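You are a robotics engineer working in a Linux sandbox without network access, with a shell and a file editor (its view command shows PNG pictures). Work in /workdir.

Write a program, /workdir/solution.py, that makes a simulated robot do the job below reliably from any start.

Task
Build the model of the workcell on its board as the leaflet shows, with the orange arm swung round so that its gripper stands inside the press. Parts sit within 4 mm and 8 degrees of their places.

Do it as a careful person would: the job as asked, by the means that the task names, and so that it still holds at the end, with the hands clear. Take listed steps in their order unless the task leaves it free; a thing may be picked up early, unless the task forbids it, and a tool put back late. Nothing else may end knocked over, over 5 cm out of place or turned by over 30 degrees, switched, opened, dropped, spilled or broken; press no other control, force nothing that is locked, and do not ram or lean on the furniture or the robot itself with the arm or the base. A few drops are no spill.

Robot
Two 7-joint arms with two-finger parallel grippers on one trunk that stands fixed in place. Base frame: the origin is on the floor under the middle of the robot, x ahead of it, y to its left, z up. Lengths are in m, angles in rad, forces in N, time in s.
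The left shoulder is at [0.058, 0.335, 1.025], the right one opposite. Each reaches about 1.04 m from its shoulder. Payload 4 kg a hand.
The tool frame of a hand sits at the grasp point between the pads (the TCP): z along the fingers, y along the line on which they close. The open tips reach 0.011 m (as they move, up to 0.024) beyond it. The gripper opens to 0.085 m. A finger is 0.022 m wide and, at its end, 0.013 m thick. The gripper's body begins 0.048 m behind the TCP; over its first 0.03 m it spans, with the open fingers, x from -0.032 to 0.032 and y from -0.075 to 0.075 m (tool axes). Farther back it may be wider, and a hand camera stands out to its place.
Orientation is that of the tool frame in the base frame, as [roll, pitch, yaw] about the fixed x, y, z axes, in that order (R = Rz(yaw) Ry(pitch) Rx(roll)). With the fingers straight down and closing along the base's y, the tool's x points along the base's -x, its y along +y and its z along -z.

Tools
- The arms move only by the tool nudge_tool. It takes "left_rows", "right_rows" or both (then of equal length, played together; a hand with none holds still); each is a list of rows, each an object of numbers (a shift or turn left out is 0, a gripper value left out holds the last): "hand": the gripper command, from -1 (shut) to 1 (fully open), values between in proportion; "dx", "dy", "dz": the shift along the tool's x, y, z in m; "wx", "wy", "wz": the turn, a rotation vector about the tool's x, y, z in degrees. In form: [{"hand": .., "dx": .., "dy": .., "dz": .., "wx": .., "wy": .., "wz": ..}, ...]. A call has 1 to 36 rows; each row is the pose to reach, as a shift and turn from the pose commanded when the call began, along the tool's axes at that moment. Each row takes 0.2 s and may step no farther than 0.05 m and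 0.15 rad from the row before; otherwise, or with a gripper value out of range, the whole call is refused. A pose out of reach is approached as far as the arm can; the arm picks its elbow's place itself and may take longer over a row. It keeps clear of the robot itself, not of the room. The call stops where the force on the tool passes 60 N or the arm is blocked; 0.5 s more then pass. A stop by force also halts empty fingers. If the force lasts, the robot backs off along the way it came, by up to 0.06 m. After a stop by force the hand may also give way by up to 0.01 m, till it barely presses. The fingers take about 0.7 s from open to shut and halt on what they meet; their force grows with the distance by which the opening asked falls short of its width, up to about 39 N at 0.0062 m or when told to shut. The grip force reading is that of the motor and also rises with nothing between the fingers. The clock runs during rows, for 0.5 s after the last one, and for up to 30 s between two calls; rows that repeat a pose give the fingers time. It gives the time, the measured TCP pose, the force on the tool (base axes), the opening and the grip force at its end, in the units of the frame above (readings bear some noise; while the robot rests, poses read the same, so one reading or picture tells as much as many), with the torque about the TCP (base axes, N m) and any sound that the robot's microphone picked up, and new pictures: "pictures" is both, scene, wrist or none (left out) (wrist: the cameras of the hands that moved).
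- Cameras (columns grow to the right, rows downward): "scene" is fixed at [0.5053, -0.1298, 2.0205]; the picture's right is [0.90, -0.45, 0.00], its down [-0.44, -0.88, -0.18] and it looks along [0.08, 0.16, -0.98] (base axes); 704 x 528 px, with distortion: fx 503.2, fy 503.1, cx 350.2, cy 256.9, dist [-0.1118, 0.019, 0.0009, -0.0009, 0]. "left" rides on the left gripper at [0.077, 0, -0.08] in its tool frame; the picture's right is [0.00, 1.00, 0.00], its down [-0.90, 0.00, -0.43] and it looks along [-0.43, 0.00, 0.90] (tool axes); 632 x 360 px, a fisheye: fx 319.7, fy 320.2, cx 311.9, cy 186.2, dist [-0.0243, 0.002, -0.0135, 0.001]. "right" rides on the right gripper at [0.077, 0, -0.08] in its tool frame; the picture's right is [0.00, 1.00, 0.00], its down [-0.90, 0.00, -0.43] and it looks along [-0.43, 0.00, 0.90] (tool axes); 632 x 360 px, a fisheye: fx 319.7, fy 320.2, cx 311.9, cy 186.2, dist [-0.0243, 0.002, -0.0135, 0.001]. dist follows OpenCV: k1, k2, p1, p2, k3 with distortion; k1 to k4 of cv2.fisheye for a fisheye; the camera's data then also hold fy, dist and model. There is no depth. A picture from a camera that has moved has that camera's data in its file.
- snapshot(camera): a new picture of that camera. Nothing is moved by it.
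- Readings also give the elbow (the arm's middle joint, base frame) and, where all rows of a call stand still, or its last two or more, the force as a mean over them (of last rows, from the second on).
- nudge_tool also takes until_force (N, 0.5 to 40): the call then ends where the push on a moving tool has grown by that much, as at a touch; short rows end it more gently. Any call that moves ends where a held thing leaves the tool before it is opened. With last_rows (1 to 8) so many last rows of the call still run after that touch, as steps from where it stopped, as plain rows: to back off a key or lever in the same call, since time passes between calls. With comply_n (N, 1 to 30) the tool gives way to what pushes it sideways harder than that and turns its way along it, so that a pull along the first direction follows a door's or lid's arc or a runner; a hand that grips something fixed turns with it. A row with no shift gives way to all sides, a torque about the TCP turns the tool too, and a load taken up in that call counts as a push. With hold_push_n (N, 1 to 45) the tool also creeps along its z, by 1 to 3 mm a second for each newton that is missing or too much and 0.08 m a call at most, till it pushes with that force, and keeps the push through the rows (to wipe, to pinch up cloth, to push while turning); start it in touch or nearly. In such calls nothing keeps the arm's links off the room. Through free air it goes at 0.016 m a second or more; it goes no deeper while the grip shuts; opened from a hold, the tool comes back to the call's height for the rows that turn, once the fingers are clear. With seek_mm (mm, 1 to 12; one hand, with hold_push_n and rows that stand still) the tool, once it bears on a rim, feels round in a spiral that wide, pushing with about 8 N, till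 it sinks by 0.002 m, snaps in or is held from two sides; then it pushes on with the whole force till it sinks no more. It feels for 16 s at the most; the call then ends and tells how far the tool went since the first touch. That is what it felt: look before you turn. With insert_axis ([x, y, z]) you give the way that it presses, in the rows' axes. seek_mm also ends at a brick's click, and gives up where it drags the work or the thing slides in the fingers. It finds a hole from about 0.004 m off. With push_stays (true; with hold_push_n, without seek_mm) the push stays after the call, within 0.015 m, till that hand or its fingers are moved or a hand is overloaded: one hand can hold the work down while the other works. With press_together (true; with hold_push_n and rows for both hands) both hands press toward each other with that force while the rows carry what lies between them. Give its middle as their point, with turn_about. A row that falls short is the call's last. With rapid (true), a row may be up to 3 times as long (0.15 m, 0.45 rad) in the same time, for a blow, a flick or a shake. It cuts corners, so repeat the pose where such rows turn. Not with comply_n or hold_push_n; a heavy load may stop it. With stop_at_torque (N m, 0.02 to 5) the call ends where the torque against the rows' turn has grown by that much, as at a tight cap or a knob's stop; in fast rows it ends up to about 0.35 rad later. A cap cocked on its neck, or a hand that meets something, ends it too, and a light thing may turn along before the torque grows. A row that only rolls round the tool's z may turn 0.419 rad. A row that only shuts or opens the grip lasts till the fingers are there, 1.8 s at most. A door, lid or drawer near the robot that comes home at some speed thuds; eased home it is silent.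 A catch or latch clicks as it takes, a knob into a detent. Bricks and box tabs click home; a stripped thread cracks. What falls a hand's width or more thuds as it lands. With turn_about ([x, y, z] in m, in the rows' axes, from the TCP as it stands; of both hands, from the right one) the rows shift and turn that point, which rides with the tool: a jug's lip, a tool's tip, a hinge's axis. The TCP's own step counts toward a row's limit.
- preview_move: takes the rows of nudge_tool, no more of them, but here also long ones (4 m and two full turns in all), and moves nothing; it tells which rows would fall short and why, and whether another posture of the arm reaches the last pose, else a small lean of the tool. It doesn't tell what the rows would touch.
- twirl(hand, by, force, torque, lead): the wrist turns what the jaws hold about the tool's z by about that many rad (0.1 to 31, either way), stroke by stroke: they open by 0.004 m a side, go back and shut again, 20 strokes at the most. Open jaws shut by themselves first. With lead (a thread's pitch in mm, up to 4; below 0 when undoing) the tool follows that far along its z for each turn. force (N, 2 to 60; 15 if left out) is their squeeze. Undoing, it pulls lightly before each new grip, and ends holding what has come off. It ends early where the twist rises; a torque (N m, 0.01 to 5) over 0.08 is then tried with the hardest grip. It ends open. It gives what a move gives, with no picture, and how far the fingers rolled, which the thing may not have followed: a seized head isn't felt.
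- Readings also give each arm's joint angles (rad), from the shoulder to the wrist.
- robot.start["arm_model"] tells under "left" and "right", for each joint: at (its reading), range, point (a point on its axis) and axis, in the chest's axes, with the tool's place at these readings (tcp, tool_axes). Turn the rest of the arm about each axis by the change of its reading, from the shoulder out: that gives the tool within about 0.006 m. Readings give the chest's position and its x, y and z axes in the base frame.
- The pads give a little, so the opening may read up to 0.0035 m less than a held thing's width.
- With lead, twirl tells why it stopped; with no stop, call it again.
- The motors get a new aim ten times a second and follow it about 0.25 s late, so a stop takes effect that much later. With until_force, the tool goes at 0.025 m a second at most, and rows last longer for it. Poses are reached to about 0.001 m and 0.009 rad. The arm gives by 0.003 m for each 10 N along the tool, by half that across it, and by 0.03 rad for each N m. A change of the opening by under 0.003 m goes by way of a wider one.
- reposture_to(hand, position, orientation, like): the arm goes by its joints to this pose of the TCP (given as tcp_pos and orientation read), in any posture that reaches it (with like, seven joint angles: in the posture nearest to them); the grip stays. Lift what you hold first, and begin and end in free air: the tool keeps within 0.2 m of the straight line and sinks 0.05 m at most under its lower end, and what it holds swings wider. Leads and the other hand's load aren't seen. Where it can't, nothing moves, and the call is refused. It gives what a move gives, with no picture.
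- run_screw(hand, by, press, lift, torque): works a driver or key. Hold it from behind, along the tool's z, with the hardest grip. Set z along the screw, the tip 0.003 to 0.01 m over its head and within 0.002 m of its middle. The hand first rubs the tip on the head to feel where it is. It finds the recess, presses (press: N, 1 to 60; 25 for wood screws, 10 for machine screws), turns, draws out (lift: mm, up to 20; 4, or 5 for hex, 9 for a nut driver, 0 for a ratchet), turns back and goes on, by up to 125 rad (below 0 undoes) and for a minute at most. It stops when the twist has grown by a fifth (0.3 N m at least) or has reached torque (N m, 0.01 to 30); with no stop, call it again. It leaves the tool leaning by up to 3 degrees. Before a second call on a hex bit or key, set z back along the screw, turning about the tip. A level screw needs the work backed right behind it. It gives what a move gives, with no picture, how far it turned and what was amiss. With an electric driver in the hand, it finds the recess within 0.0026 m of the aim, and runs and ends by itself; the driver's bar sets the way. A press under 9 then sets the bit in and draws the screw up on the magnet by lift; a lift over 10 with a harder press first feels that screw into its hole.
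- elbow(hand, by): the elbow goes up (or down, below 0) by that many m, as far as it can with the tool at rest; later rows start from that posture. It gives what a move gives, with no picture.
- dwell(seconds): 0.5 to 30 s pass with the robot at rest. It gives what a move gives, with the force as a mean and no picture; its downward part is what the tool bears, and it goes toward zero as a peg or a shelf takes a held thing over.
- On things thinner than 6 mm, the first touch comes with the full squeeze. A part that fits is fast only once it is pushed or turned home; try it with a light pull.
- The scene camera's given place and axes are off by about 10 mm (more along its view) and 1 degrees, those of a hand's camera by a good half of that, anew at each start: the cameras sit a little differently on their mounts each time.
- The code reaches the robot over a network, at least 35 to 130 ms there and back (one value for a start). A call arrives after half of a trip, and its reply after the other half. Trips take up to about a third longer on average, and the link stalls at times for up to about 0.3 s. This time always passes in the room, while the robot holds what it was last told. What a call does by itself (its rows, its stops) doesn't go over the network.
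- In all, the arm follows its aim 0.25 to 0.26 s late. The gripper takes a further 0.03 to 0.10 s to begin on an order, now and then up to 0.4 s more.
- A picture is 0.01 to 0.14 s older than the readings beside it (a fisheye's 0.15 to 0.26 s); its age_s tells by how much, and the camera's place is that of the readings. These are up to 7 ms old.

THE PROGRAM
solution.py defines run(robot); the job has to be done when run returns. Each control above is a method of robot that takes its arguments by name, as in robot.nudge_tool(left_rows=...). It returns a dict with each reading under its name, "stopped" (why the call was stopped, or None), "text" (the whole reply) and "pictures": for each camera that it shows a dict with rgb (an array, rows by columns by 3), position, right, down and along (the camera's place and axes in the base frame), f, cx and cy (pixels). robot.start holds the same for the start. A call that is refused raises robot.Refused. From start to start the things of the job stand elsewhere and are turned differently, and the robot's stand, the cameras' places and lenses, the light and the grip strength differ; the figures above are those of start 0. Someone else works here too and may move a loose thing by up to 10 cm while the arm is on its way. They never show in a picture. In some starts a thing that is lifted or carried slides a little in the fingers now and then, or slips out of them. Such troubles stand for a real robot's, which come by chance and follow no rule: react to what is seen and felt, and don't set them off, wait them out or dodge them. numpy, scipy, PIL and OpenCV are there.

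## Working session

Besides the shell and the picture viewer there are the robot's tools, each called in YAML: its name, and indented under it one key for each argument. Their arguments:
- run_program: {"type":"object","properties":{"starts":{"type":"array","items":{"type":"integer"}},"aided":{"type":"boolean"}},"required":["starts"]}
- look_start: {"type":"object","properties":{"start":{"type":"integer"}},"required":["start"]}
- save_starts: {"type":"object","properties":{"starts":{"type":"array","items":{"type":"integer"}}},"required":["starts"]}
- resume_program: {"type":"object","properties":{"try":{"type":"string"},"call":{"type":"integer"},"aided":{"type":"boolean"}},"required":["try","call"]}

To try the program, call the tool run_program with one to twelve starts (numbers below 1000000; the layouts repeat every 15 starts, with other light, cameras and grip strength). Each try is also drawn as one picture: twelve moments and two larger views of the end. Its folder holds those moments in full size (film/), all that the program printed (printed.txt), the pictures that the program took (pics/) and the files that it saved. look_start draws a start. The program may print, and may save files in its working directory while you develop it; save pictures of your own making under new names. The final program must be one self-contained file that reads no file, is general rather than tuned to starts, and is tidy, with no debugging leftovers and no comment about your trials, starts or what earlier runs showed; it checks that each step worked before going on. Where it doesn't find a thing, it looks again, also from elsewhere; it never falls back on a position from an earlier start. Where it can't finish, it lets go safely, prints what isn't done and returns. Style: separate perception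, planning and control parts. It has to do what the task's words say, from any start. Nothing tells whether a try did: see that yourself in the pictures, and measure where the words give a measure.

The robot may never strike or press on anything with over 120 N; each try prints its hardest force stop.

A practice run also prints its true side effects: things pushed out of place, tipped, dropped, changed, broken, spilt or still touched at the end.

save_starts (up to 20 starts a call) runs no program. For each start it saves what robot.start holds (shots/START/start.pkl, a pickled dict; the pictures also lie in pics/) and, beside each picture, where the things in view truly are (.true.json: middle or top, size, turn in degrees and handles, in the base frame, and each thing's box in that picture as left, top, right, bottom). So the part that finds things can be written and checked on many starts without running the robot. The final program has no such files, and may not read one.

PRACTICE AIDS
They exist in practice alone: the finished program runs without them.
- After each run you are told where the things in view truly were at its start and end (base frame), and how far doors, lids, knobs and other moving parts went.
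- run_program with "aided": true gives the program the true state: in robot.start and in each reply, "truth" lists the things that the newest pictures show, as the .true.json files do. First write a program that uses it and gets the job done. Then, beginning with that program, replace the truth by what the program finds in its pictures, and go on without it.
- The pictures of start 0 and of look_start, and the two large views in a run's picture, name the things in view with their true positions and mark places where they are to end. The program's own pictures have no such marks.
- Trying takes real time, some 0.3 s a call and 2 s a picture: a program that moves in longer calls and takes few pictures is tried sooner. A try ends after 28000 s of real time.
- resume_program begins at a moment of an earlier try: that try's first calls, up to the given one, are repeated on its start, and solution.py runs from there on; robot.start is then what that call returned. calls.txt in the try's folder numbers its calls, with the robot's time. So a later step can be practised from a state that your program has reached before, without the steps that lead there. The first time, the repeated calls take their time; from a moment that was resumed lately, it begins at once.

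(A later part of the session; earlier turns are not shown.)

```bash
cd /workdir && cat src/20_see.py src/25_search.py
```

```text
# ======================================================================================
# Perception
# ======================================================================================

BEVEL = 0.9 * MM


class View:
    """One picture of a hand's fisheye camera, with the camera's pose and that of the tool."""

    def __init__(self, picture, tool, gap, pose):
        self.rgb = np.asarray(picture["rgb"])
        self.focal = np.array([picture["f"], picture.get("fy", picture["f"])])
        self.centre = np.array([picture["cx"], picture["cy"]])
        self.bend = np.asarray(picture["dist"], float)
        self.tool, self.gap, self.pose = tool, gap, pose
        self.smooth = cv2.GaussianBlur(self.rgb.astype(np.float32), (0, 0), 0.6)
        self.soft = cv2.GaussianBlur(self.smooth, (0, 0), 0.8)
        self.free = self._unblocked()
        self.colours, self.likenesses = self._colours(), {}

    def project(self, points, pose=None):
        local = apply(inverse(self.pose if pose is None else pose), points)
        side = np.hypot(local[..., 0], local[..., 1]) + 1e-12
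        angle = np.minimum(np.arctan2(side, local[..., 2]), 1.3)
        square = angle ** 2
        k1, k2, k3, k4 = self.bend[:4]
        scale = angle * (1 + square * (k1 + square * (k2 + square * (k3 + square * k4)))) / side
        return local[..., :2] * scale[..., None] * self.focal + self.centre

    def _unblocked(self):
        """The pixels that show the room: neither the fingers nor the dark corners."""
        height, width = self.rgb.shape[:2]
        free = np.zeros((height, width), np.uint8)
        cv2.circle(free, tuple(int(c) for c in self.centre), int(self.focal[0] * 0.98), 1, -1)
        free[:4], free[-4:], free[:, :4], free[:, -4:] = 0, 0, 0, 0
        self.field = free.astype(bool)
        for low, high in hand_boxes(self.gap)[:8]:
            corners = np.array(list(itertools.product(*[np.linspace(a, b, 4) for a, b in zip(low, high)])))
            outline = cv2.convexHull(self.project(apply(self.tool, corners)).round().astype(np.int32))
            cv2.fillConvexPoly(free, outline, 0)
            cv2.polylines(free, [outline], True, 0, 5)
        return free.astype(bool)

    def _colours(self):
        """The picture in the terms of COLOURS, which hardly depend on the light."""
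        red, green, blue = np.log(self.smooth + 6).transpose(2, 0, 1)
        colours = np.dstack([green, red - green, blue - green])
        wood = self.free & (np.abs(colours - [5.1, 0.24, -0.4]) < [0.8, 0.16, 0.25]).all(2)
        return colours - (np.median(colours[wood], axis=0) if wood.mean() > 0.02 else [5.1, 0.21, -0.33])

    def likeness(self, material):
        """From 0 to 1, how much each pixel looks like the material."""
        if material not in self.likenesses:
            low, high = np.transpose(COLOURS[material])
            excess = (self.colours - np.clip(self.colours, low, high)) / [0.15, 0.04, 0.05]
            self.likenesses[material] = np.exp(-0.5 * (excess ** 2).sum(2)).astype(np.float32)
        return self.likenesses[material]

    @staticmethod
    def lookup(image, pixels):
        columns = np.clip(pixels[..., 0] + 0.5, 0, image.shape[1] - 1).astype(int)
        return image[np.clip(pixels[..., 1] + 0.5, 0, image.shape[0] - 1).astype(int), columns]

    def hidden(self, points, others):
        """Which points lie behind the fingers or other things, or outside the picture."""
        hidden = ~self.lookup(self.free, self.project(points))
        rays = points - self.pose[:3, 3]
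        for shape, pose in others:
            hidden |= shape.cast(pose, self.pose[:3, 3], unit(rays))[0] < np.linalg.norm(rays, axis=1) - MM
        return hidden


class Edges:
    """Points on edges as a view should show them, each with the direction across its edge in the picture."""

    def __init__(self, view, points, sideways, trust, rise=0):
        self.view, self.points, self.sideways, self.trust = view, points, sideways, trust
        self.rise, self.pixels = rise * np.ones(len(points)), view.project(points)
        along = view.project(points + np.cross(sideways, unit(points - view.pose[:3, 3])) * 0.1 * MM) - self.pixels
        self.across = unit(along[:, ::-1] * [-1, 1])
        self.across *= np.sign(((view.project(points + sideways * 0.1 * MM) - self.pixels) * self.across).sum(1))[:, None]

    def match(self, reach):
        """How far across each point the picture has its edge (pixels), and a weight for that."""
        steps = np.arange(-reach - 1, reach + 1.01, 0.5)
        if not len(self.points):
            return np.zeros(0), np.zeros(0)
        along = self.across[:, ::-1] * [1, -1]
        line = self.pixels[:, None] + self.across[:, None] * steps[:, None]
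        profile = 0
        for side in (-1, 0, 1):
            spots = (line + side * along[:, None]).astype(np.float32)
            profile = profile + cv2.remap(self.view.smooth, spots[..., 0], spots[..., 1], cv2.INTER_CUBIC) / 3
        slope = profile[:, 2:] - profile[:, :-2]
        strength = np.sqrt((slope ** 2).mean(2)) * (slope[..., 2] * self.rise[:, None] >= 0)
        before, here, after = strength[:, :-2], strength[:, 1:-1], strength[:, 2:]
        merit = np.where((here >= before) & (here > after), here, 0) * np.exp(-0.5 * (steps[2:-2] / reach) ** 2)
        rows, best = np.arange(len(merit)), merit.argmax(1)
        before, here, after = before[rows, best], here[rows, best], after[rows, best]
        offset = steps[2:-2][best] + 0.25 * (after - before) / np.maximum(2 * here - before - after, 1e-6)
        weight = np.clip((here - 2.5) / 8, 0, 1) * (merit[rows, best] > 0) * self.trust
        return np.where(weight > 0, offset, 0), weight

    def motion(self, pivot):
        """Pixels across the edges for each unit of shift, and of turn about the pivot."""
        shift = np.stack([((self.view.project(self.points + 1e-5 * axis) - self.pixels) * self.across).sum(1)
                          for axis in np.eye(3)], axis=1) / 1e-5
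        return np.c_[shift, np.cross(self.points - pivot, shift)]


def edges_of(view, shape, pose, others=(), lone=True):
    """The edges of a shape that a view should show; if lone, only those with no other edge close beside them."""
    eye, points = view.pose[:3, 3], apply(pose, shape.edge_points)
    keep = view.lookup(view.free, view.project(points))
    points, tangents = points[keep], shape.edge_tangents[keep] @ pose[:3, :3].T
    reach, rays = np.linalg.norm(points - eye, axis=1), unit(points - eye)
    sideways = np.cross(rays, tangents)
    good, sideways = np.linalg.norm(sideways, axis=1) > 0.3, unit(sideways)
    probes = unit(rays + sideways * (np.array([-2.4, -0.4, 0.4, 2.4]) / view.focal[0])[:, None, None])
    distance, normal, material, smooth = [
        values.reshape(4, len(points), *values.shape[1:]) for values in shape.cast(pose, eye, probes.reshape(-1, 3))]
    distance = np.minimum(distance, 9.0)

    def differ(a, b):
        bent = (normal[a] * normal[b]).sum(1) < np.where(smooth[a] & smooth[b], 0.3, 0.9)
        spot = probes[b] * distance[b, :, None] - probes[a] * distance[a, :, None]
        apart = np.abs((spot * normal[a]).sum(1)) > 3 * MM
        return (material[a] != material[b]) | ((material[a] != NOTHING) & (bent | apart))

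    good &= differ(1, 2) & (np.abs(np.minimum(distance[1], distance[2]) - reach) < 1.5 * MM)
    if lone:
        good &= ~differ(0, 1) & ~differ(2, 3)
    for side in (-4, 4):
        good[good] = ~view.hidden(points[good] + sideways[good] * (side * reach[good] / view.focal[0])[:, None], others)
    # Edges are rounded and lit from above, so the line between a top and a side shows a little down the side.
    crease = (np.abs(distance[1:3] - reach) < 3 * MM).all(0) & (((normal[2] - normal[1]) * sideways).sum(1) > 0.2)
    upper = np.where(normal[1][:, 2:] > normal[2][:, 2:], normal[1], normal[2])
    points = points - BEVEL * upper * (crease * np.abs(normal[1][:, 2] - normal[2][:, 2]))[:, None]
    blue = np.select([material == WHITE, np.isin(material, (YELLOW, POCKET))], [1, -1], 0)
    rise = (blue[2] - blue[1]) * (material[1:3] == BOARD).any(0)
    return Edges(view, points[good], sideways[good], np.where(crease, 0.5, 1.0)[good], rise[good])


def solve(rows, offsets, weights, stiffness, pull, scale):
    """Robust least squares with a prior. Gives the step and its information matrix."""
    step = np.zeros(rows.shape[1])
    for width in (3, 2, 1.4, 1, 1, 1):
        trust = weights / (1 + ((offsets - rows @ step) / (scale * width)) ** 2) ** 2 / (2 * scale) ** 2
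        information = rows.T @ (rows * trust[:, None]) + stiffness
        step = np.linalg.solve(information, rows.T @ (offsets * trust) + stiffness @ pull)
    return step, information


def slack(shift, turn, axes=np.eye(3)):
    """The stiffness of a prior with these spreads (mm, degrees) along and about the given axes."""
    stiffness = np.zeros((6, 6))
    stiffness[:3, :3] = axes @ np.diag(1 / (np.ones(3) * shift * MM) ** 2) @ axes.T
    stiffness[3:, 3:] = axes @ np.diag(1 / np.radians(np.ones(3) * turn) ** 2) @ axes.T
    return stiffness


class Fit:
    """A fitted pose, which of its edge points were found in place, and the pose's spread."""

    def __init__(self, pose, found, information):
        self.pose, self.found, self.count = pose, found, len(found)
        self.support = found.sum() / max(self.count, 1)
        self.spread = np.sqrt(np.diag(np.linalg.inv(information)))


def fit_edges(edges_at, pose, stiffness, reaches):
    """Moves a pose till its edges, which a function lists view by view, lie on those in the pictures."""
    expected = pose
    for reach in reaches:
        by_view = edges_at(pose)
        offsets, weights = np.hstack([edges.match(reach) for edges in by_view])
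        rows = np.vstack([edges.motion(pose[:3, 3]) for edges in by_view])
        scale = reach / 4 + 0.3 * (len(by_view) > 1)
        step, information = solve(rows, offsets, weights, stiffness, step_between(pose, expected), scale)
        pose = moved(pose, step, pose[:3, 3])
    return Fit(pose, (np.abs(offsets - rows @ step) < 0.3 + scale) & (weights > 0.1), information)


def fit_pose(views, shape, pose, stiffness, others=(), reaches=(5, 3, 2, 2)):
    return fit_edges(lambda now: [edges_of(view, shape, now, others) for view in views], pose, stiffness, reaches)


def colour_share(views, shape, pose, others=()):
    """How well the pictures show the shape's colours where it would be, from 0 to 1."""
    some = slice(None, None, 1 + len(shape.face_points) // 1000)
    points, normals = apply(pose, shape.face_points[some]), shape.face_normals[some] @ pose[:3, :3].T
    values = [np.zeros(1)]
    for view in views:
        eye = view.pose[:3, 3]
        rays = unit(points - eye)
        seen = np.flatnonzero((normals * rays).sum(1) < -0.25)
        seen = seen[shape.cast(pose, eye, rays[seen])[0] > np.linalg.norm(points[seen] - eye, axis=1) - MM]
        seen = seen[~view.hidden(points[seen], others)]
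        pixels, materials = view.project(points[seen]), shape.face_materials[some][seen]
        values += [view.lookup(view.likeness(material), pixels[materials == material]) for material in set(materials)]
    return np.concatenate(values).mean()


class Stencil:
    """A shape as it looks from straight above: its edges, and spots on its top faces."""

    def __init__(self, shape, rest, ceiling=np.inf):
        self.rest = rest
        eye = apply(rest, shape.middle) + 5 * UP

        def tops(points):
            rays = unit(points - eye)
            distance, _, material, _ = shape.cast(rest, eye, rays)
            return eye[2] + rays[:, 2] * np.minimum(distance, 9.0), material

        points = apply(rest, shape.edge_points)
        across = np.cross(UP, shape.edge_tangents @ rest[:3, :3].T)
        level = np.linalg.norm(across, axis=1) > 0.5
        points, across = points[level], unit(across[level])
        (left, one), (right, other) = tops(points + across * MM), tops(points - across * MM)
        keep = (np.abs(np.maximum(left, right) - points[:, 2]) < 2 * MM) & (points[:, 2] < ceiling)
        keep &= (np.abs(left - right) > 3 * MM) | (one != other)
        keep = self._some(np.flatnonzero(keep), 70)
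        self.edges, self.bearings = points[keep], np.arctan2(across[keep, 1], across[keep, 0])
        points = apply(rest, shape.face_points)
        keep = points[:, 2] < ceiling
        for aside in np.array([(1, 0, 0), (-1, 0, 0), (0, 1, 0), (0, -1, 0)]) * 1.2 * MM:
            height, material = tops(points + aside)
            keep &= (np.abs(height - points[:, 2]) < 2.5 * MM) & (material == shape.face_materials)
        keep = self._some(np.flatnonzero(keep), 40)
        self.spots, self.materials = points[keep], shape.face_materials[keep]
        self.radius = np.linalg.norm(self.edges[:, :2], axis=1).max()

    @staticmethod
    def _some(rows, count):
        return np.random.default_rng(0).permutation(rows)[:count]


@functools.cache
def stencils(kind):
    """One stencil for each way in which a kind of thing can lie, upright first."""
    if kind in ("board", "leaflet"):
        return [Stencil(SHAPES[kind], np.eye(4), ceiling=0.13)]
    return [Stencil(SHAPES[kind], rest) for rest in SHAPES[kind].rests()]


class Relief:
    """What some views show on level planes over a patch of the table, for sliding stencils across."""

    STOREY, MESH = 4 * MM, 6

    def __init__(self, views, low, high, margin, cell=2 * MM):
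        self.views, self.cell, self.border, self.layers = views, cell, int(margin / cell) + 2, {}
        self.low, self.size = np.asarray(low), ((np.asarray(high) - low) / cell).astype(int) + 1
        meshes = np.indices((self.size + 2 * self.border) // self.MESH + 1).transpose(1, 2, 0)
        self.nodes = self.low + cell * ((meshes + 0.5) * self.MESH - 0.5 - self.border)

    def _pixels(self, view, height):
        """Where a view shows the cells at a height; worked out at the nodes of a coarser mesh."""
        pixels = view.project(np.dstack([self.nodes, np.full(self.nodes.shape[:2], height)]))
        return cv2.resize(pixels.astype(np.float32), None, fx=self.MESH, fy=self.MESH)

    def layer(self, height, material=None):
        """The mean over the views of how much a plane looks like a material, or else of its edges' directions."""
        key = (round(height / self.STOREY), material)
        if key not in self.layers:
            total, count = 0, 0
            for view in self.views:
                pixels = self._pixels(view, key[0] * self.STOREY)
                seen = cv2.remap(view.free.astype(np.float32), pixels, None, cv2.INTER_NEAREST)
                if material is None:
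                    flat = cv2.remap(view.soft, pixels, None, cv2.INTER_LINEAR)
                    dx, dy = [cv2.Sobel(flat, cv2.CV_32F, *order, scale=0.25) for order in ((0, 1), (1, 0))]
                    xx, yy, xy = [(a * b).mean(2) for a, b in ((dx, dx), (dy, dy), (dx, dy))]
                    value = np.stack([xx - yy, 2 * xy]) / (xx + yy + 12 ** 2)
                else:
                    value = cv2.remap(view.likeness(material), pixels, None, cv2.INTER_LINEAR)[None]
                total, count = total + value * seen, count + seen
            mean = (total / np.maximum(count, min(1.5, len(self.views)))).astype(np.float32)
            self.layers[key] = [cv2.GaussianBlur(plane, (0, 0), 0.8) for plane in mean]
        return self.layers[key]

    def _scores(self, stencil, pose, colour):
        terms = []
        for point, bearing in zip(apply(pose, stencil.edges), 2 * (stencil.bearings + np.radians(yaw_of(pose)))):
            terms += [(point, plane, share / len(stencil.edges))
                      for plane, share in zip(self.layer(point[2]), (np.cos(bearing), np.sin(bearing)))]
        for point, material in zip(apply(pose, stencil.spots), stencil.materials if colour else ()):
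            terms.append((point, self.layer(point[2], material)[0], colour / len(stencil.spots)))
        scores = np.zeros(self.size, np.float32)
        for point, plane, weight in terms:
            i, j = np.round(point[:2] / self.cell).astype(int) + self.border
            cv2.scaleAdd(plane[i:i + self.size[0], j:j + self.size[1]], float(weight), scores, scores)
        return scores

    def search(self, stencil, heights, yaws, colour=0.0):
        """Yields (score, pose) for a stencil that stands at one of the heights, the best place first."""
        poses = [frame((0, 0, height), yaw) for height in heights for yaw in yaws]
        best, which = np.full(self.size, -np.inf, np.float32), np.zeros(self.size, int)
        for number, pose in enumerate(poses):
            scores = self._scores(stencil, pose, colour)
            which[scores > best], best = number, np.maximum(best, scores)
        peaks = np.argwhere(best == maximum_filter(best, 7))
        for i, j in peaks[np.argsort(-best[tuple(peaks.T)])[:100]]:
            place = [*(self.low + self.cell * np.array([i, j])), 0]
            yield best[i, j], shifted(poses[which[i, j]], place) @ stencil.rest


def find_board(view, guess=None):
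    """The board's pose as one view has it, near a guess or anywhere on the bench; None if it is not there."""
    stencil = stencils("board")[0]
    if guess is None:
        relief = Relief([view], *BENCH[:, :2], stencil.radius, 5 * MM)
        _, guess = next(relief.search(stencil, np.arange(*BENCH[:, 2], 0.016), np.arange(0, 360, 3)))
    relief = Relief([view], guess[:2, 3] - 0.04, guess[:2, 3] + 0.04, stencil.radius, 3 * MM)
    _, pose = next(relief.search(stencil, guess[2, 3] + np.arange(-3, 4) * 0.008, yaw_of(guess) + np.arange(-3, 4)))
    fit = fit_pose([view], SHAPES["board"], pose, slack(10, 2), reaches=(8, 6, 4, 3, 2, 2))
    return fit if fit.support > 0.6 and fit.count > 120 else None


def calibrate(sightings, mounts):
    """The board's pose and the cameras' places on the hands that agree best with (side, view, fit) sightings."""
    sides, first = list(mounts), sightings[0][2].pose

    def unpack(x):
        return (frame(first[:3, 3] + x[:3], yaw_of(first) + np.degrees(x[3])),
                {side: mounts[side] @ frame(part[:3], rotation=spin(part[3:]))
                 for side, part in zip(sides, x[4:].reshape(-1, 6))})

    def errors(x):
        board, found = unpack(x)
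        rows = [x[4:] / np.tile([8, 8, 8, 15, 15, 15], len(sides)) / MM]
        for side, view, fit in sightings:
            step = step_between(view.tool @ found[side] @ inverse(view.pose) @ fit.pose, board)
            rows.append(step / np.hypot(np.array([0.7, 0.7, 0.6, 2, 2, 1.7]) * MM, 3 * fit.spread))
        return np.concatenate(rows)

    return unpack(least_squares(errors, np.zeros(4 + 6 * len(sides)), loss="soft_l1", f_scale=2, x_scale=MM).x)
```

```bash
cd /workdir && cat src/28_scene.py
```

```text
def like(name, pose, other):
    """Of the poses that come to the same for a symmetric part, the one whose turn is nearest to another's."""
    period = PERIODS[kind_of(name)]
    return pose @ frame(yaw=period * np.round(wrap(yaw_of(other) - yaw_of(pose)) / period))


def best_views(views, shape, pose, others, count):
    """The views that show most of a shape, and from nearest."""
    points = apply(pose, shape.face_points[::20])
    return sorted(views, key=lambda view: np.linalg.norm(view.pose[:3, 3] - points.mean(0))
                  + view.hidden(points, others).mean())[:count]


class Scene:
    """What is known of the bench: the poses of the board and of the things that have been found."""

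    def __init__(self, board):
        self.poses, self.fitted, self.held, self.spots = {"board": board}, set(), None, []
        self.table, self.board_seen = board[2, 3] - BOARD_THICKNESS * MM, board

    def things(self, *left_out):
        """Shapes and poses of the things that can hide others."""
        return [(shape_of(name), pose) for name, pose in self.poses.items() if name not in ("board", *left_out)]

    def outward(self):
        """The level direction from the press to the pedestal. The orange arm points against it."""
        return unit((self.poses["pedestal"] - self.poses["press"])[:3, 3] * [1, 1, 0])

    def goal(self, name):
        """Where a part belongs on the part that bears it."""
        joint = JOINTS[name]
        goal = self.poses[joint.base] @ frame(np.array(joint.place) * MM)
        if name in SAGS:
            x, y, _ = self.outward()
            goal = turned(goal, np.degrees(np.arctan2(y, x)) - yaw_of(goal), goal[:3, 3])
        return goal

    def nearest_goal(self, name, pose):
        return like(name, self.goal(name), pose)

    def on_board(self, points):
        board = SHAPES["board"]
        return (np.abs(apply(inverse(self.poses["board"]), points)[..., :2]) < board.high[:2]).all(-1)

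    def _has_room(self, name, pose):
        """Whether a thing could be there: on the board or beside it, and not inside another thing."""
        points = apply(pose, shape_of(name).face_points[::5])
        feet = points[points[:, 2] < points[:, 2].min() + 5 * MM]
        if abs(self.on_board(feet).mean() - (feet[:, 2].min() > self.table + 4 * MM)) > 0.45:
            return False
        if "leaflet" in self.poses and name != "leaflet":
            local, leaflet = apply(inverse(self.poses["leaflet"]), feet.mean(0)), SHAPES["leaflet"]
            if abs(local[0]) < leaflet.high[0] and local[1] > leaflet.low[1]:
                return False
        return all((shape.depth(apply(inverse(other), points)) < 2 * MM).mean() < 0.2
                   for shape, other in self.things(name)
                   if np.linalg.norm(apply(other, shape.middle) - points.mean(0)) < shape.radius + 0.1)

    def find(self, name, relief, fallen=False):
        """Searches a patch for a thing that stands on the table, or else that lies anyhow on table or board."""
        kind, shape, others = kind_of(name), shape_of(name), self.things(name)
        guesses = []
        for number, stencil in enumerate(stencils(kind)[:None if fallen else 1]):
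            yaws = np.arange(0, 360 if number else PERIODS[kind], np.clip(np.degrees(4 * MM / stencil.radius), 3, 10))
            for level in [self.table] + [self.poses["board"][2, 3]] * fallen:
                found = relief.search(stencil, [level], yaws, colour=0.7)
                guesses += itertools.islice((guess for guess in found if self._has_room(name, guess[1])), 3)
        found = []
        for score, pose in sorted(guesses, key=lambda guess: -guess[0])[:10]:
            views = best_views(relief.views, shape, pose, (), 4)
            stiffness = slack([4, 4, 3], [4, 4, 6]) if fallen else slack([4, 4, 0.3], [0.05, 0.05, 6])
            fit = fit_pose(views, shape, pose, stiffness, others, (4, 3, 2, 2))
            merit = fit.support * min(1, 0.3 + colour_share(views, shape, fit.pose, others)) * min(1, fit.count / 100)
            if merit > (0.3 if kind == "leaflet" else 0.5):
                found.append((score + merit * (kind != "leaflet"), fit.pose))
        if found:
            self.poses[name] = like(name, max(found, key=lambda entry: entry[0])[1], self.poses["board"])
        return bool(found)

    def at_goal(self, name, place):
        """Whether a place is so near to a part's goal that the part may have got in there."""
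        ready = JOINTS[name].base in (*self.fitted, "board") and (name not in SAGS or "press" in self.poses)
        return ready and np.linalg.norm(self.goal(name)[:2, 3] - place[:2]) < 0.03 + shape_of(name).radius

    def find_all(self, views):
        """Searches the whole bench for the things that are still missing. Gives the names of those not found."""
        if "leaflet" not in self.poses:
            self.find("leaflet", Relief(views, BENCH[0, :2], BENCH[1, :2] + [0.1, 0], 0.25, 4 * MM))
        relief = Relief(views, *BENCH[:, :2], 0.11)
        missing = [name for name in JOINTS if name not in self.poses and not self.find(name, relief)]
        self.spots = self.spots or [np.r_[apply(pose, shape.middle)[:2], self.table] for shape, pose in self.things("leaflet")]
        fences = ["right fence", "left fence"]
        if all(name in self.poses and name not in self.fitted for name in fences):
            self.poses.update(zip(fences, sorted((self.poses[name] for name in fences), key=lambda pose: pose[1, 3])))
        return missing

    def steady(self, view, load=()):
        """Corrects a view's pose by where it shows the board, which is loose and may have been pushed a little."""
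        board, others, fits = self.poses["board"], self.things() + list(load), []
        for x, y in sorted(itertools.product(range(-8, 9, 4), repeat=2), key=np.linalg.norm):
            start = shifted(self.board_seen, [x * MM, y * MM, 0])
            fits.append(fit_pose([view], SHAPES["board"], start, slack(1.8, [0.2, 0.2, 0.4]), others, (6, 4, 2, 2)))
            if fits[-1].support > 0.84 or fits[-1].count < 60:
                break
        fit = max(fits, key=lambda fit: fit.support)
        if fit.support > 0.5 and fit.count > 60:
            view.pose = board @ inverse(fit.pose) @ view.pose
            if np.linalg.norm((fit.pose - self.board_seen)[:2, 3]) > 3.5 * MM and fit.count > 200:
                self.board_seen = frame([*fit.pose[:2, 3], board[2, 3]], yaw_of(fit.pose))

    def catch_up(self):
        """Moves the board, and all that is on it, to where it was last seen."""
        motion = self.board_seen @ inverse(self.poses["board"])
        riders = [name for name, pose in self.poses.items() if self.on_board(pose[:3, 3])]
        self.poses.update({name: motion @ self.poses[name] for name in riders})

    def refit(self, name, views, stiffness, reaches, load=()):
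        return fit_pose(views, shape_of(name), self.poses[name], stiffness, self.things(name) + list(load), reaches)

    def check(self, name, views, load=()):
        """Measures a part at its goal, where it may also sit high or askew. True if it is well seated."""
        shape, joint, others = shape_of(name), JOINTS[name], self.things(name) + list(load)
        seat = self.nearest_goal(name, self.poses.pop(name, self.poses["board"]))
        self.fitted.discard(name)
        seat = seat @ SAGS.get(name, np.eye(4))
        stiffness = slack([1.5, 1.5, 1], [0.5, 1, 2], seat[:3, :3]) if name in SAGS else slack([1.5, 1.5, 0.5], [0.2, 0.2, 2])
        best = fit_pose(views, shape, seat, stiffness, others, (6, 4, 2, 2))
        if best.support < 0.85:
            starts = [seat @ frame(UP * joint.depth * MM)]
            for axis, corner in itertools.product((0, 1), (shape.low, shape.high)):
                edge = np.eye(3)[axis] * corner[axis]
                tilt = np.cross(UP, unit(edge)) * min(joint.depth * MM / (shape.high - shape.low)[axis], 0.25)
                starts += [seat @ moved(np.eye(4), np.r_[unit(edge) * -slip * MM, tilt * share], edge)
                           for slip, share in ((0, 0.5), (0, 1), (5, 1), (8, 1.4))]
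            fits = [fit_pose(views, shape, start, slack(3, 2.5), others, (8, 5, 3, 2, 2)) for start in starts]
            askew = max(fits, key=lambda fit: fit.found.sum())
            if askew.support > best.support + 0.15 / np.sqrt(len(views)) and askew.count > 0.7 * best.count:
                best = askew
        if best.support > 0.4:
            self.poses[name], step = best.pose, step_between(seat, best.pose)
            if np.linalg.norm(step[:3]) < 3.2 * MM and np.linalg.norm(step[3:]) < np.radians(5):
                self.fitted.add(name)
        return name in self.fitted

    def unsettled(self, views):
        """The fitted parts that the views do not show where they were. A part that bears a good one is good."""
        names, bearers = [], set()
        for name in [name for name in reversed(JOINTS) if name in self.fitted]:
            shape, pose, others = shape_of(name), self.poses[name], self.things(name)
            fit = fit_pose(best_views(views, shape, pose, others, 3), shape, pose, slack(1, 1), others, (4, 2, 2))
            if name in bearers or fit.support > 0.45 or fit.count < 50:
                bearers.add(JOINTS[name].base)
            else:
                names.insert(0, name)
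        return names

    def gone(self, view, load=()):
        """The loose parts that the view should show well, but does not."""
        names = []
        for name in set(self.poses) & set(JOINTS) - self.fitted:
            points = apply(self.poses[name], shape_of(name).face_points[::20])
            others = self.things(name) + list(load)
            if np.linalg.norm(points.mean(0) - view.pose[:3, 3]) < 0.35 and view.hidden(points, others).mean() < 0.4:
                fit = self.refit(name, [view], slack([2, 2, 0.5], [0.1, 0.1, 2]), (5, 3, 2), load)
                colour = colour_share([view], shape_of(name), fit.pose, others)
                if fit.count > 20 and fit.support < 0.4 and colour < 0.3:
                    names.append(name)
        return names


class Load:
    """A part between the fingers, kept as its pose in the frame of the hand's camera.

    The edges in the first picture serve as marks, by which later pictures show whether the part has slid."""

    def __init__(self, name, view, expected, others):
        self.name, self.shape = name, shape_of(name)
        along = unit(np.cross(UP, view.tool[:3, 1]))
        fits = [fit_pose([view], self.shape, shifted(expected, along * shift * MM), slack([3, 3, 0.7], [0.2, 0.2, 2]),
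                         others, (10, 6, 4, 3, 2, 2)) for shift in (0, -4, 4, -8, 8)]
        best = max(fits, key=lambda fit: fit.support)
        best = fits[0] if fits[0].support > best.support - 0.05 else best
        self.place, self.support = inverse(view.pose) @ best.pose, best.support
        edges = edges_of(view, self.shape, best.pose, others, lone=False)
        offsets, weights = edges.match(2)
        ranges = np.linalg.norm(edges.points - view.pose[:3, 3], axis=1)
        marks = edges.points + edges.sideways * (offsets * ranges / view.focal[0])[:, None]
        keep = weights > 0.25
        self.marks = apply(inverse(best.pose), marks[keep])
        self.sideways, self.telling = edges.sideways[keep] @ best.pose[:3, :3], np.abs(edges.across[keep, 1]) > 0.5

    def seen_from(self, camera):
        return camera @ self.place

    def shows_peg(self, view):
        """Whether a peg fills the part's socket. Past a peg that has missed, the orange arm shows through it."""
        pose = self.seen_from(view.pose)
        points = apply(pose, [(x * MM, y * MM, 0) for x in range(-3, 4) for y in (-2, 0, 2)])
        points = points[~view.hidden(points, [(self.shape, pose)])]
        return view.lookup(view.colours[..., 1], view.project(points)).mean() < -0.09

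    def _slides(self, view, xs, zs, turns):
        """Poses that the part may have slid to, and the stiffness of a fit that lets it slide."""
        pose, axes = self.seen_from(view.pose), view.tool[:3, :3]
        starts = [moved(pose, np.r_[axes @ [x * MM, 0, z * MM], axes[:, 1] * np.radians(turn)], view.tool[:3, 3])
                  for x, z, turn in itertools.product(xs, zs, turns)]
        return starts, slack([3, 0.3, 3], [0.3, 3, 0.3], axes)

    def follow(self, view):
        """Takes note if the part has slid or turned between the pads. False if the marks do not show any more."""
        def marks_at(pose):
            return [Edges(view, apply(pose, self.marks), self.sideways @ pose[:3, :3].T, 1.0)]

        kept = fit_edges(marks_at, self.seen_from(view.pose), slack(0.15, 0.1), (2, 2))
        if kept.found[self.telling].mean() > 0.75:
            return True
        starts, stiffness = self._slides(view, (0, -5, 5), (0, 4, 8, 12), (0, -4, 4, -8, 8, -13, 13, -19, 19))
        slid = max((fit_edges(marks_at, start, stiffness, (8, 5, 3, 2, 2)) for start in starts),
                   key=lambda fit: fit.found.sum() - 100 * np.linalg.norm((fit.pose - kept.pose)[:3, 3]))
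        if slid.found.sum() > kept.found.sum() + 0.2 * self.telling.sum() + 3:
            self.place = inverse(view.pose) @ slid.pose
        return max(kept.support, slid.support) > 0.4

    def follow_from_aside(self, view, aside, others):
        """The same for a flat part, which its own hand sees edge-on, by a view from the other hand."""
        starts, stiffness = self._slides(view, (0,), (0, 6, 12), (0, -6, 6, -13, 13, -20, 20))
        best = fit_pose([aside], self.shape, starts[0], stiffness, others, (3, 2, 2))
        if best.support < 0.7:
            fits = [fit_pose([aside], self.shape, start, stiffness, others, (8, 5, 3, 2, 2)) for start in starts]
            best = max([best, *fits], key=lambda fit: fit.found.sum())
        if best.support > 0.4:
            self.place = inverse(view.pose) @ best.pose
        return best.support > 0.4
```

```bash
cd /workdir && cat src/30_plan.py
```

```text
# ======================================================================================
# Planning
# ======================================================================================

SIDES = ("left", "right")
SHOULDERS = {"left": np.array([0.059, 0.335, 1.025]), "right": np.array([0.059, -0.335, 1.025])}
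UPPER_ARM, LOWER_ARM, HAND, REACH = 0.422, 0.3147, 0.3095, 0.731
WIDEST, CAMERA = 0.085, (0.077, 0, -0.08)


@dataclass
class Pinch:
    """Where pads can bear on a part (mm): their line of closing, the width, and how far the tips pass the spots."""
    axis: int
    width: float
    spots: list
    bite: float
    cost: float = 0.0


PINCHES = {
    "conveyor": [Pinch(0, 41.6, [(0, 0, 44)], 14), Pinch(0, 41.6, [(0, -25, 44), (0, 25, 44)], 14, 1.5)],
    "vat": [Pinch(0, 49.8, [(0, 0, 72)], 14), Pinch(1, 59.6, [(0, 0, 72)], 14, 0.3),
            Pinch(0, 49.8, [(0, 0, 55)], 14, 1), Pinch(1, 59.6, [(0, 0, 55)], 14, 1.3)],
    "press": [Pinch(0, 43.2, [(0, 0, 63.5)], 5.5), Pinch(0, 48, [(0, -31, 100), (0, 31, 100)], 14, 1.5),
              Pinch(0, 49.6, [(0, -18, 42), (0, 18, 42), (0, 0, 42)], 12, 1), Pinch(1, 71.7, [(0, 0, 42)], 12, 2)],
    "fence": [Pinch(1, 4, [(x, 0, z) for x in {-aside, aside}], 12, (aside / 40) ** 2 + (88 - z) / 50)
              for aside in (0, 15, 30) for z in (88, 78)],
    "pedestal": [Pinch(axis, 43.8, [(0, 0, 16.5)], 5.5) for axis in (0, 1)],
    "arm": [Pinch(1, 17.5, [(-11, 0, 50)], 5.5)] + [Pinch(axis, 37.8, [(0, 0, 15)], 6, 2) for axis in (0, 1)],
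    "forearm": [Pinch(1, 19.3, [(0, 0, 9)], 6), Pinch(1, 14.3, [(-28, 0, 8)], 5, 1.5)],
    "gripper": [Pinch(1, 17.5, [(0, 0, 8)], 5), Pinch(1, 35.3, [(-55, 0, 6)], 3, 2.5)],
    "crown": [Pinch(0, 53.8, [(0, 0, 11)], 7), Pinch(0, 53.8, [(0, -20, 11), (0, 20, 11)], 7, 2)],
    "cabinet": [Pinch(0, 23.6, [(0, 0, 26)], 11), Pinch(1, 51.5, [(0, 0, 26)], 11, 0.5)]}


@dataclass
class Grip:
    """A way to hold a part: the tool's pose in the part's frame."""
    pose: np.ndarray
    spot: np.ndarray
    width: float
    cost: float


@dataclass
class Transfer:
    """One carry. The hand comes at a twist to the part, which the closing pads then take out."""
    name: str
    side: str
    grip: Grip
    twist: float
    opening: float
    start: np.ndarray
    goal: np.ndarray
    final: bool
    cost: float

    def aligned(self, pose):
        """The part's pose once the pads have closed on it."""
        return turned(pose, self.twist, apply(pose, self.grip.spot))


@functools.cache
def grips(kind):
    """All grips at which the shut hand touches the part with its pads alone."""
    points, found = SHAPES[kind].face_points, []
    for pinch in PINCHES[kind]:
        width, closing = pinch.width * MM, np.eye(3)[pinch.axis]
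        boxes = hand_boxes(width) + np.array([[0.8], [-0.8]]) * MM
        for spot, angle in itertools.product(np.array(pinch.spots) * MM, np.radians(np.arange(0, 360, 5))):
            fingers = spin(closing * angle) @ -UP
            for line, short in itertools.product((closing, -closing), (0, 2, 4) if pinch.bite < 10 else (0,)):
                pose = frame(spot + fingers * ((pinch.bite - short) * MM - fingertip(width)),
                             rotation=np.c_[np.cross(line, fingers), line, fingers])
                local = apply(inverse(pose), points)[:, None]
                if not ((local > boxes[:, 0]) & (local < boxes[:, 1])).all(2).any():
                    found.append(Grip(pose, spot, width, pinch.cost + short / pinch.bite))
    return found


@functools.cache
def hand_points(gap):
    """Points all over the hand, in its tool frame."""
    points = []
    for number, (low, high) in enumerate(hand_boxes(gap)):
        counts = np.ceil((high - low) / ((5 if number < 2 else 9) * MM)).astype(int) + 1
        cells = np.indices(counts).reshape(3, -1).T
        points.append(low + (high - low) * cells[((cells == 0) | (cells == counts - 1)).any(1)] / (counts - 1))
    return np.vstack(points)


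def excess(value, easy, limit):
    """A cost that is 0 up to an easy value, 1 at the limit and infinite beyond it."""
    share = np.maximum((value - easy) / (limit - easy), 0)
    return np.where(share > 1, np.inf, share ** 2)


def strain(side, tools):
    """A cost for how near an arm with its elbow up comes to its limits at each of some tool poses."""
    def angle(a, b):
        return np.degrees(np.arccos(np.clip((a * b).sum(-1), -1, 1)))

    camera, closing, fingers, places = np.moveaxis(tools[..., :3, :], -1, 0)
    reach = places - HAND * fingers - SHOULDERS[side]
    length, along = np.linalg.norm(reach, axis=-1), unit(reach)
    across = unit(np.cross(UP, along))
    bend = np.arccos(np.minimum((length ** 2 + LOWER_ARM ** 2 - UPPER_ARM ** 2) / (2 * length * LOWER_ARM), 1))
    lower_arm = along * np.cos(bend)[..., None] + np.cross(across, along) * np.sin(bend)[..., None]
    hinge, flex, lean = unit(np.cross(lower_arm, fingers)), angle(lower_arm, fingers), angle(fingers, -UP)
    return (excess(length, 0.70, REACH) + excess(angle(across, hinge), 70, 110) + excess(flex, 35, 12)
            + excess(flex, 100, 113) + excess(angle(-hinge, closing), 110, 155)
            + excess(angle(closing, -np.eye(3)[1]), 100, 140) + 2.5 * excess(lean, 0, 78)
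            + excess(angle(camera, UP), 90, 135) + excess(np.abs(closing[..., 2]), 0.1, 0.6))


def within_reach(side, tool):
    """The tool pose, drawn level toward the shoulder if it is too far out."""
    reach = tool[:3, 3] - HAND * tool[:3, 2] - SHOULDERS[side]
    room = np.sqrt(max(REACH ** 2 - reach[2] ** 2, 0.1))
    return shifted(tool, np.r_[unit(reach[:2]) * min(room - np.linalg.norm(reach[:2]), 0), 0])


def way_back(tools):
    """The direction in which the hand leaves a part."""
    return unit(0.4 * UP - tools[..., :3, 2])


def backed_off(tool, shape, pose):
    """The tool pose, drawn back till the fingertips are clear of a part."""
    tips, way = apply(tool, [0, 0, fingertip(0)]), way_back(tool)
    return shifted(tool, way * max(((apply(pose, shape.corners) - tips) @ way).max() + 15 * MM, 45 * MM))


def cheapest(bounds, cost_of):
    """The least of some results (cost, ...) that are slow to work out, given a lower bound for each cost."""
    best = (np.inf,)
    for index in np.argsort(bounds):
        if bounds[index] >= best[0]:
            break
        best = min(best, cost_of(index), key=lambda result: result[0])
    return best


class HeightMap:
    """The top of some things over a grid."""

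    CELL = 2 * MM

    def __init__(self, things, floor=0.0):
        points = np.vstack([np.zeros((1, 3)) + [*BENCH[:, :2].mean(0), floor]]
                           + [apply(pose, np.vstack([shape.face_points, shape.edge_points])) for shape, pose in things])
        self.origin = points[:, :2].min(0) - 20 * self.CELL
        cells = np.round((points[:, :2] - self.origin) / self.CELL).astype(int)
        self.heights, self.grown = np.full(cells.max(0) + 20, floor, np.float32), {}
        np.maximum.at(self.heights, tuple(cells.T), points[:, 2])

    def lack(self, points, margin, headroom=None):
        """How far the points would have to rise to keep a margin (mm) from the things."""
        if margin not in self.grown:
            size = 2 * round(margin * MM / self.CELL) + 1
            self.grown[margin] = cv2.dilate(self.heights, cv2.getStructuringElement(cv2.MORPH_ELLIPSE, (size, size)))
        i, j = np.clip(((points[:, :2] - self.origin) / self.CELL + 0.5).astype(int), 0, np.array(self.heights.shape) - 1).T
        return (self.grown[margin][i, j] - points[:, 2]).max() + (margin if headroom is None else headroom) * MM


def blend(start, heading, end, count):
    """Tool poses from one to another, the heading going on from the given one and the wrist going straight."""
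    first, first_swing = heading_and_swing(start)
    last, last_swing = heading_and_swing(end)
    first = heading + wrap(first - heading)
    poses = []
    for share in np.linspace(0, 1, count + 1):
        rotation = attitude(first + (last - first) * share, first_swing + (last_swing - first_swing) * share)
        place, fingers = (start[:3, 2:] + (end[:3, 2:] - start[:3, 2:]) * share).T[::-1]
        poses.append(frame(place + HAND * (rotation[:, 2] - fingers) * [1, 1, 0], rotation=rotation))
    return poses


def obstacles(scene):
    """The top of all that is on the bench. While a part is missing, it might be anywhere."""
    unknown = max([2 * shape_of(name).radius for name in JOINTS if name not in scene.poses and name != scene.held],
                  default=0)
    return HeightMap(scene.things() + [(SHAPES["board"], scene.poses["board"])], scene.table + min(unknown, 0.13))


def route(scene, side, start, heading, end, points):
    """Legs of tool poses that go up, across and down, as low as is clear for points that ride with the tool."""
    turn = abs(heading_and_swing(end)[0] - heading) + np.degrees(np.linalg.norm(start[:3, 2] - end[:3, 2]))
    count = int(max(np.linalg.norm(end[:3, 3] - start[:3, 3]) / 0.015, turn / 4)) + 1
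    across = [within_reach(side, pose) for pose in blend(start, heading, end, count)]
    if scene:
        things = obstacles(scene)
        for _ in range(3):
            height = max(pose[2, 3] + things.lack(apply(pose, points), 20) for pose in across)
            across = [within_reach(side, shifted(pose, UP * max(height - pose[2, 3], 0))) for pose in across]

    def upright(tool, top):
        return [within_reach(side, shifted(tool, UP * rise)) for rise in np.linspace(0, top[2, 3] - tool[2, 3], 8)[1:-1]]

    legs = [[start, *upright(start, across[0]), across[0]], across, [across[-1], *upright(end, across[-1])[::-1], end]]
    return [leg for leg in legs if leg is across or np.linalg.norm(leg[0] - leg[-1]) > MM]


def lookout(scene, side, mount, target, distance, heading=0, lean=25):
    """A free tool pose from which the hand's camera looks at a point, as nearly as the arm reaches."""
    rotation = leaning(heading, lean)
    tool = within_reach(side, frame(target - rotation @ (mount[:3, 3] + mount[:3, 2] * distance), rotation=rotation))
    rise = obstacles(scene).lack(apply(tool, hand_points(WIDEST)), 20) if scene else 0
    return within_reach(side, shifted(tool, UP * max(rise, 0)))


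class Planner:
    """Chooses how to carry one part: straight to its place, or first to a spot where it can be gripped anew."""

    REGRIP, FLIP = 4.0, 8.0

    def __init__(self, scene, name, barred=()):
        self.scene, self.name, self.kind, self.shape = scene, name, kind_of(name), shape_of(name)
        base = JOINTS[name].base
        self.base = [(shape_of(base), scene.poses[base])] * (base != "board")
        self.floor = HeightMap([(SHAPES["board"], scene.poses["board"])], scene.table)
        self.clutter = HeightMap(scene.things(name, base))
        self.grips = grips(self.kind)
        self.grip_poses = np.array([grip.pose for grip in self.grips])
        self.grip_costs = np.array([[grip.cost + sum(3 * (side == old.side and np.abs(grip.pose - old.grip.pose).max() < 0.1)
                                                     for old in barred) for grip in self.grips] for side in SIDES])
        # The gripper is fitted by sight through its socket, so for that the camera has to be above it.
        cameras = unit((self.grip_poses @ [*CAMERA, 1])[:, :3])
        self.blind = np.where((cameras[:, 2] < 0.94) & (name == "gripper"), np.inf, 0)

    def _crowding(self, points):
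        if self.floor.lack(points, 4, 2) > 0:
            return np.inf
        return next((cost for margin, cost in ((20, 0), (14, 0.2), (10, 0.6), (7, 1.5), (4, 4))
                     if self.clutter.lack(points, margin) <= 0), np.inf)

    def _access(self, side, tool, grip, opening, pose, outline):
        """The cost of the hand's way in to a part, or out from it."""
        back = backed_off(tool, self.shape, pose)
        if np.linalg.norm(within_reach(side, back) - back) > 3 * MM:
            return np.inf
        points = apply(tool, hand_points(round(opening, 3)))
        points = np.vstack([points + (back - tool)[:3, 3] * share for share in (0, 0.4, 1)])
        if outline.lack(points, 4, 2) > 0:
            return np.inf
        return self._crowding(np.vstack([points, apply(tool, hand_points(round(grip.width, 3)))]))

    def _strains(self, tools):
        """Costs by side for tool poses, infinite where the hand would be in the table."""
        corners = np.array([corner for low, high in hand_boxes(0.04) for corner in itertools.product(*zip(low, high))])
        lowest = (tools[..., 2, :3] @ corners.T).min(-1) + tools[..., 2, 3]
        return np.array([np.where(lowest > self.scene.table - 3 * MM, strain(side, tools), np.inf) for side in SIDES])

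    def _best(self, start, goals):
        """The best Transfer from a pose to one of some (pose, cost, is final) goals, or None."""
        outlines = functools.cache(
            lambda goal: HeightMap([(self.shape, start if goal is None else goals[goal][0]), *self.base]))
        spots = apply(start, [grip.spot for grip in self.grips])
        most = 0 if self.scene.on_board(start[:3, 3]) or tilt_of(start) > 3 else 60 if self.kind == "fence" else 20
        twists = np.arange(-most, most + 1, 10)
        picks = np.array([frame(yaw=twist) @ start for twist in twists]) @ self.grip_poses[:, None]
        picks[..., :3, 3] += spots[:, None] - np.stack([apply(frame(yaw=twist), spots) for twist in twists], 1)
        places = np.array([goal[0] for goal in goals]) @ self.grip_poses[:, None]
        pick_costs = self._strains(picks) + np.abs(twists) / (25 if self.kind == "fence" else 8)
        place_costs = self._strains(places) + [goal[1] for goal in goals]
        place_costs[:, :, [goal[2] for goal in goals]] += self.blind[:, None]

        def pick(arm, number, twist):
            grip, tool = self.grips[number], picks[number, twist]
            swept = [apply(turned(start, twists[twist] * share, spots[number]), self.shape.edge_points)
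                     for share in (0.5, 1)]
            cost = pick_costs[arm, number, twist] + (self._crowding(np.vstack(swept) + 4 * MM * UP) if twists[twist] else 0)
            openings = np.minimum(grip.width + (np.array([22, 13]) + abs(twists[twist])) * MM, WIDEST)
            return (*cheapest([cost, cost + 0.5], lambda k: (
                cost + 0.5 * k + self._access(SIDES[arm], tool, grip, openings[k], start, outlines(None)), openings[k])),
                twists[twist])

        def place(arm, number, goal):
            grip = self.grips[number]
            return place_costs[arm, number, goal] + self._access(
                SIDES[arm], places[number, goal], grip, release_gap(grip), goals[goal][0], outlines(goal)), goal

        def carry(index):
            arm, number = divmod(index, len(self.grips))
            cost, *taking = cheapest(pick_costs[arm, number], functools.partial(pick, arm, number))
            if cost == np.inf:
                return (cost,)
            more, *goal = cheapest(place_costs[arm, number], functools.partial(place, arm, number))
            return cost + more + self.grip_costs[arm, number], arm, number, *taking, *goal

        cost, *choice = cheapest((self.grip_costs + pick_costs.min(2) + place_costs.min(2)).ravel(), carry)
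        if cost == np.inf:
            return None
        arm, number, opening, twist, goal = choice
        return Transfer(self.name, SIDES[arm], self.grips[number], twist, opening, start, goals[goal][0], goals[goal][2], cost)

    def _stages(self, rests):
        """Poses in which the part can be put down: on the open middle of the board, or where parts have stood."""
        board, stages, things = self.scene.poses["board"], [], HeightMap(self.scene.things(self.name))
        spots = [*apply(board, [(x * MM, 30 * MM, 0) for x in (-30, 20, 70)]), *self.scene.spots]
        for rest, spot, yaw in itertools.product(rests, spots, yaw_of(board) + np.arange(0, 360, 30)):
            pose = frame(yaw=yaw) @ rest
            pose = shifted(pose, spot - apply(pose, self.shape.middle) * [1, 1, 0])
            points = apply(pose, self.shape.edge_points)
            feet = apply(inverse(board), points[points[:, 2] < spot[2] + MM] - 2 * MM * UP)
            flat = (SHAPES["board"].depth(feet) < 0).all() or spot[2] < board[2, 3] - 5 * MM
            if flat and things.lack(points, 14) < 0 and self.floor.lack(points, 10, 0) < MM:
                stages.append(pose)
        return stages

    def put_back(self, transfer):
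        """A pose in which a held part can be put down with the grip that it is in; by choice, where it was."""
        def cost_of(pose):
            tool, outline = pose @ transfer.grip.pose, HeightMap([(self.shape, pose)])
            return (self._strains(tool)[SIDES.index(transfer.side)] + np.linalg.norm(step_between(start, pose))
                    + self._access(transfer.side, tool, transfer.grip, release_gap(transfer.grip), pose, outline))

        start = transfer.aligned(transfer.start)
        if not self.scene.at_goal(self.name, start[:3, 3]):
            return start
        return min([start, *self._stages([np.eye(4)])], key=lambda pose: 99 if pose is start else cost_of(pose))

    def transfer(self):
        """The first carry of the cheapest way to the part's place, or None."""
        start, goal = self.scene.poses[self.name], self.scene.goal(self.name)
        finals = [goal @ frame(yaw=turn) for turn in range(0, 360, PERIODS[self.kind])]

        def turning(pose):
            return np.linalg.norm(step_between(start, pose)[3:]) / 1.5

        goals = [(pose, turning(pose) + self.FLIP * (number > 0 and tilt_of(start) < 45), True)
                 for number, pose in enumerate(finals)]
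        best = self._best(start, goals)
        rests = self.shape.rests()
        for group, good in ((rests[:1], 3 * self.REGRIP), (rests[1:], np.inf)):
            if best and best.cost < good:
                break
            onward = [(stage, self._best(stage, goals)) for stage in self._stages(group)]
            goals = goals + [(stage, self.REGRIP + way.cost + turning(stage), False) for stage, way in onward if way]
            best = self._best(start, goals)
        return best


def release_gap(grip):
    return min(grip.width + 13 * MM, WIDEST)
```

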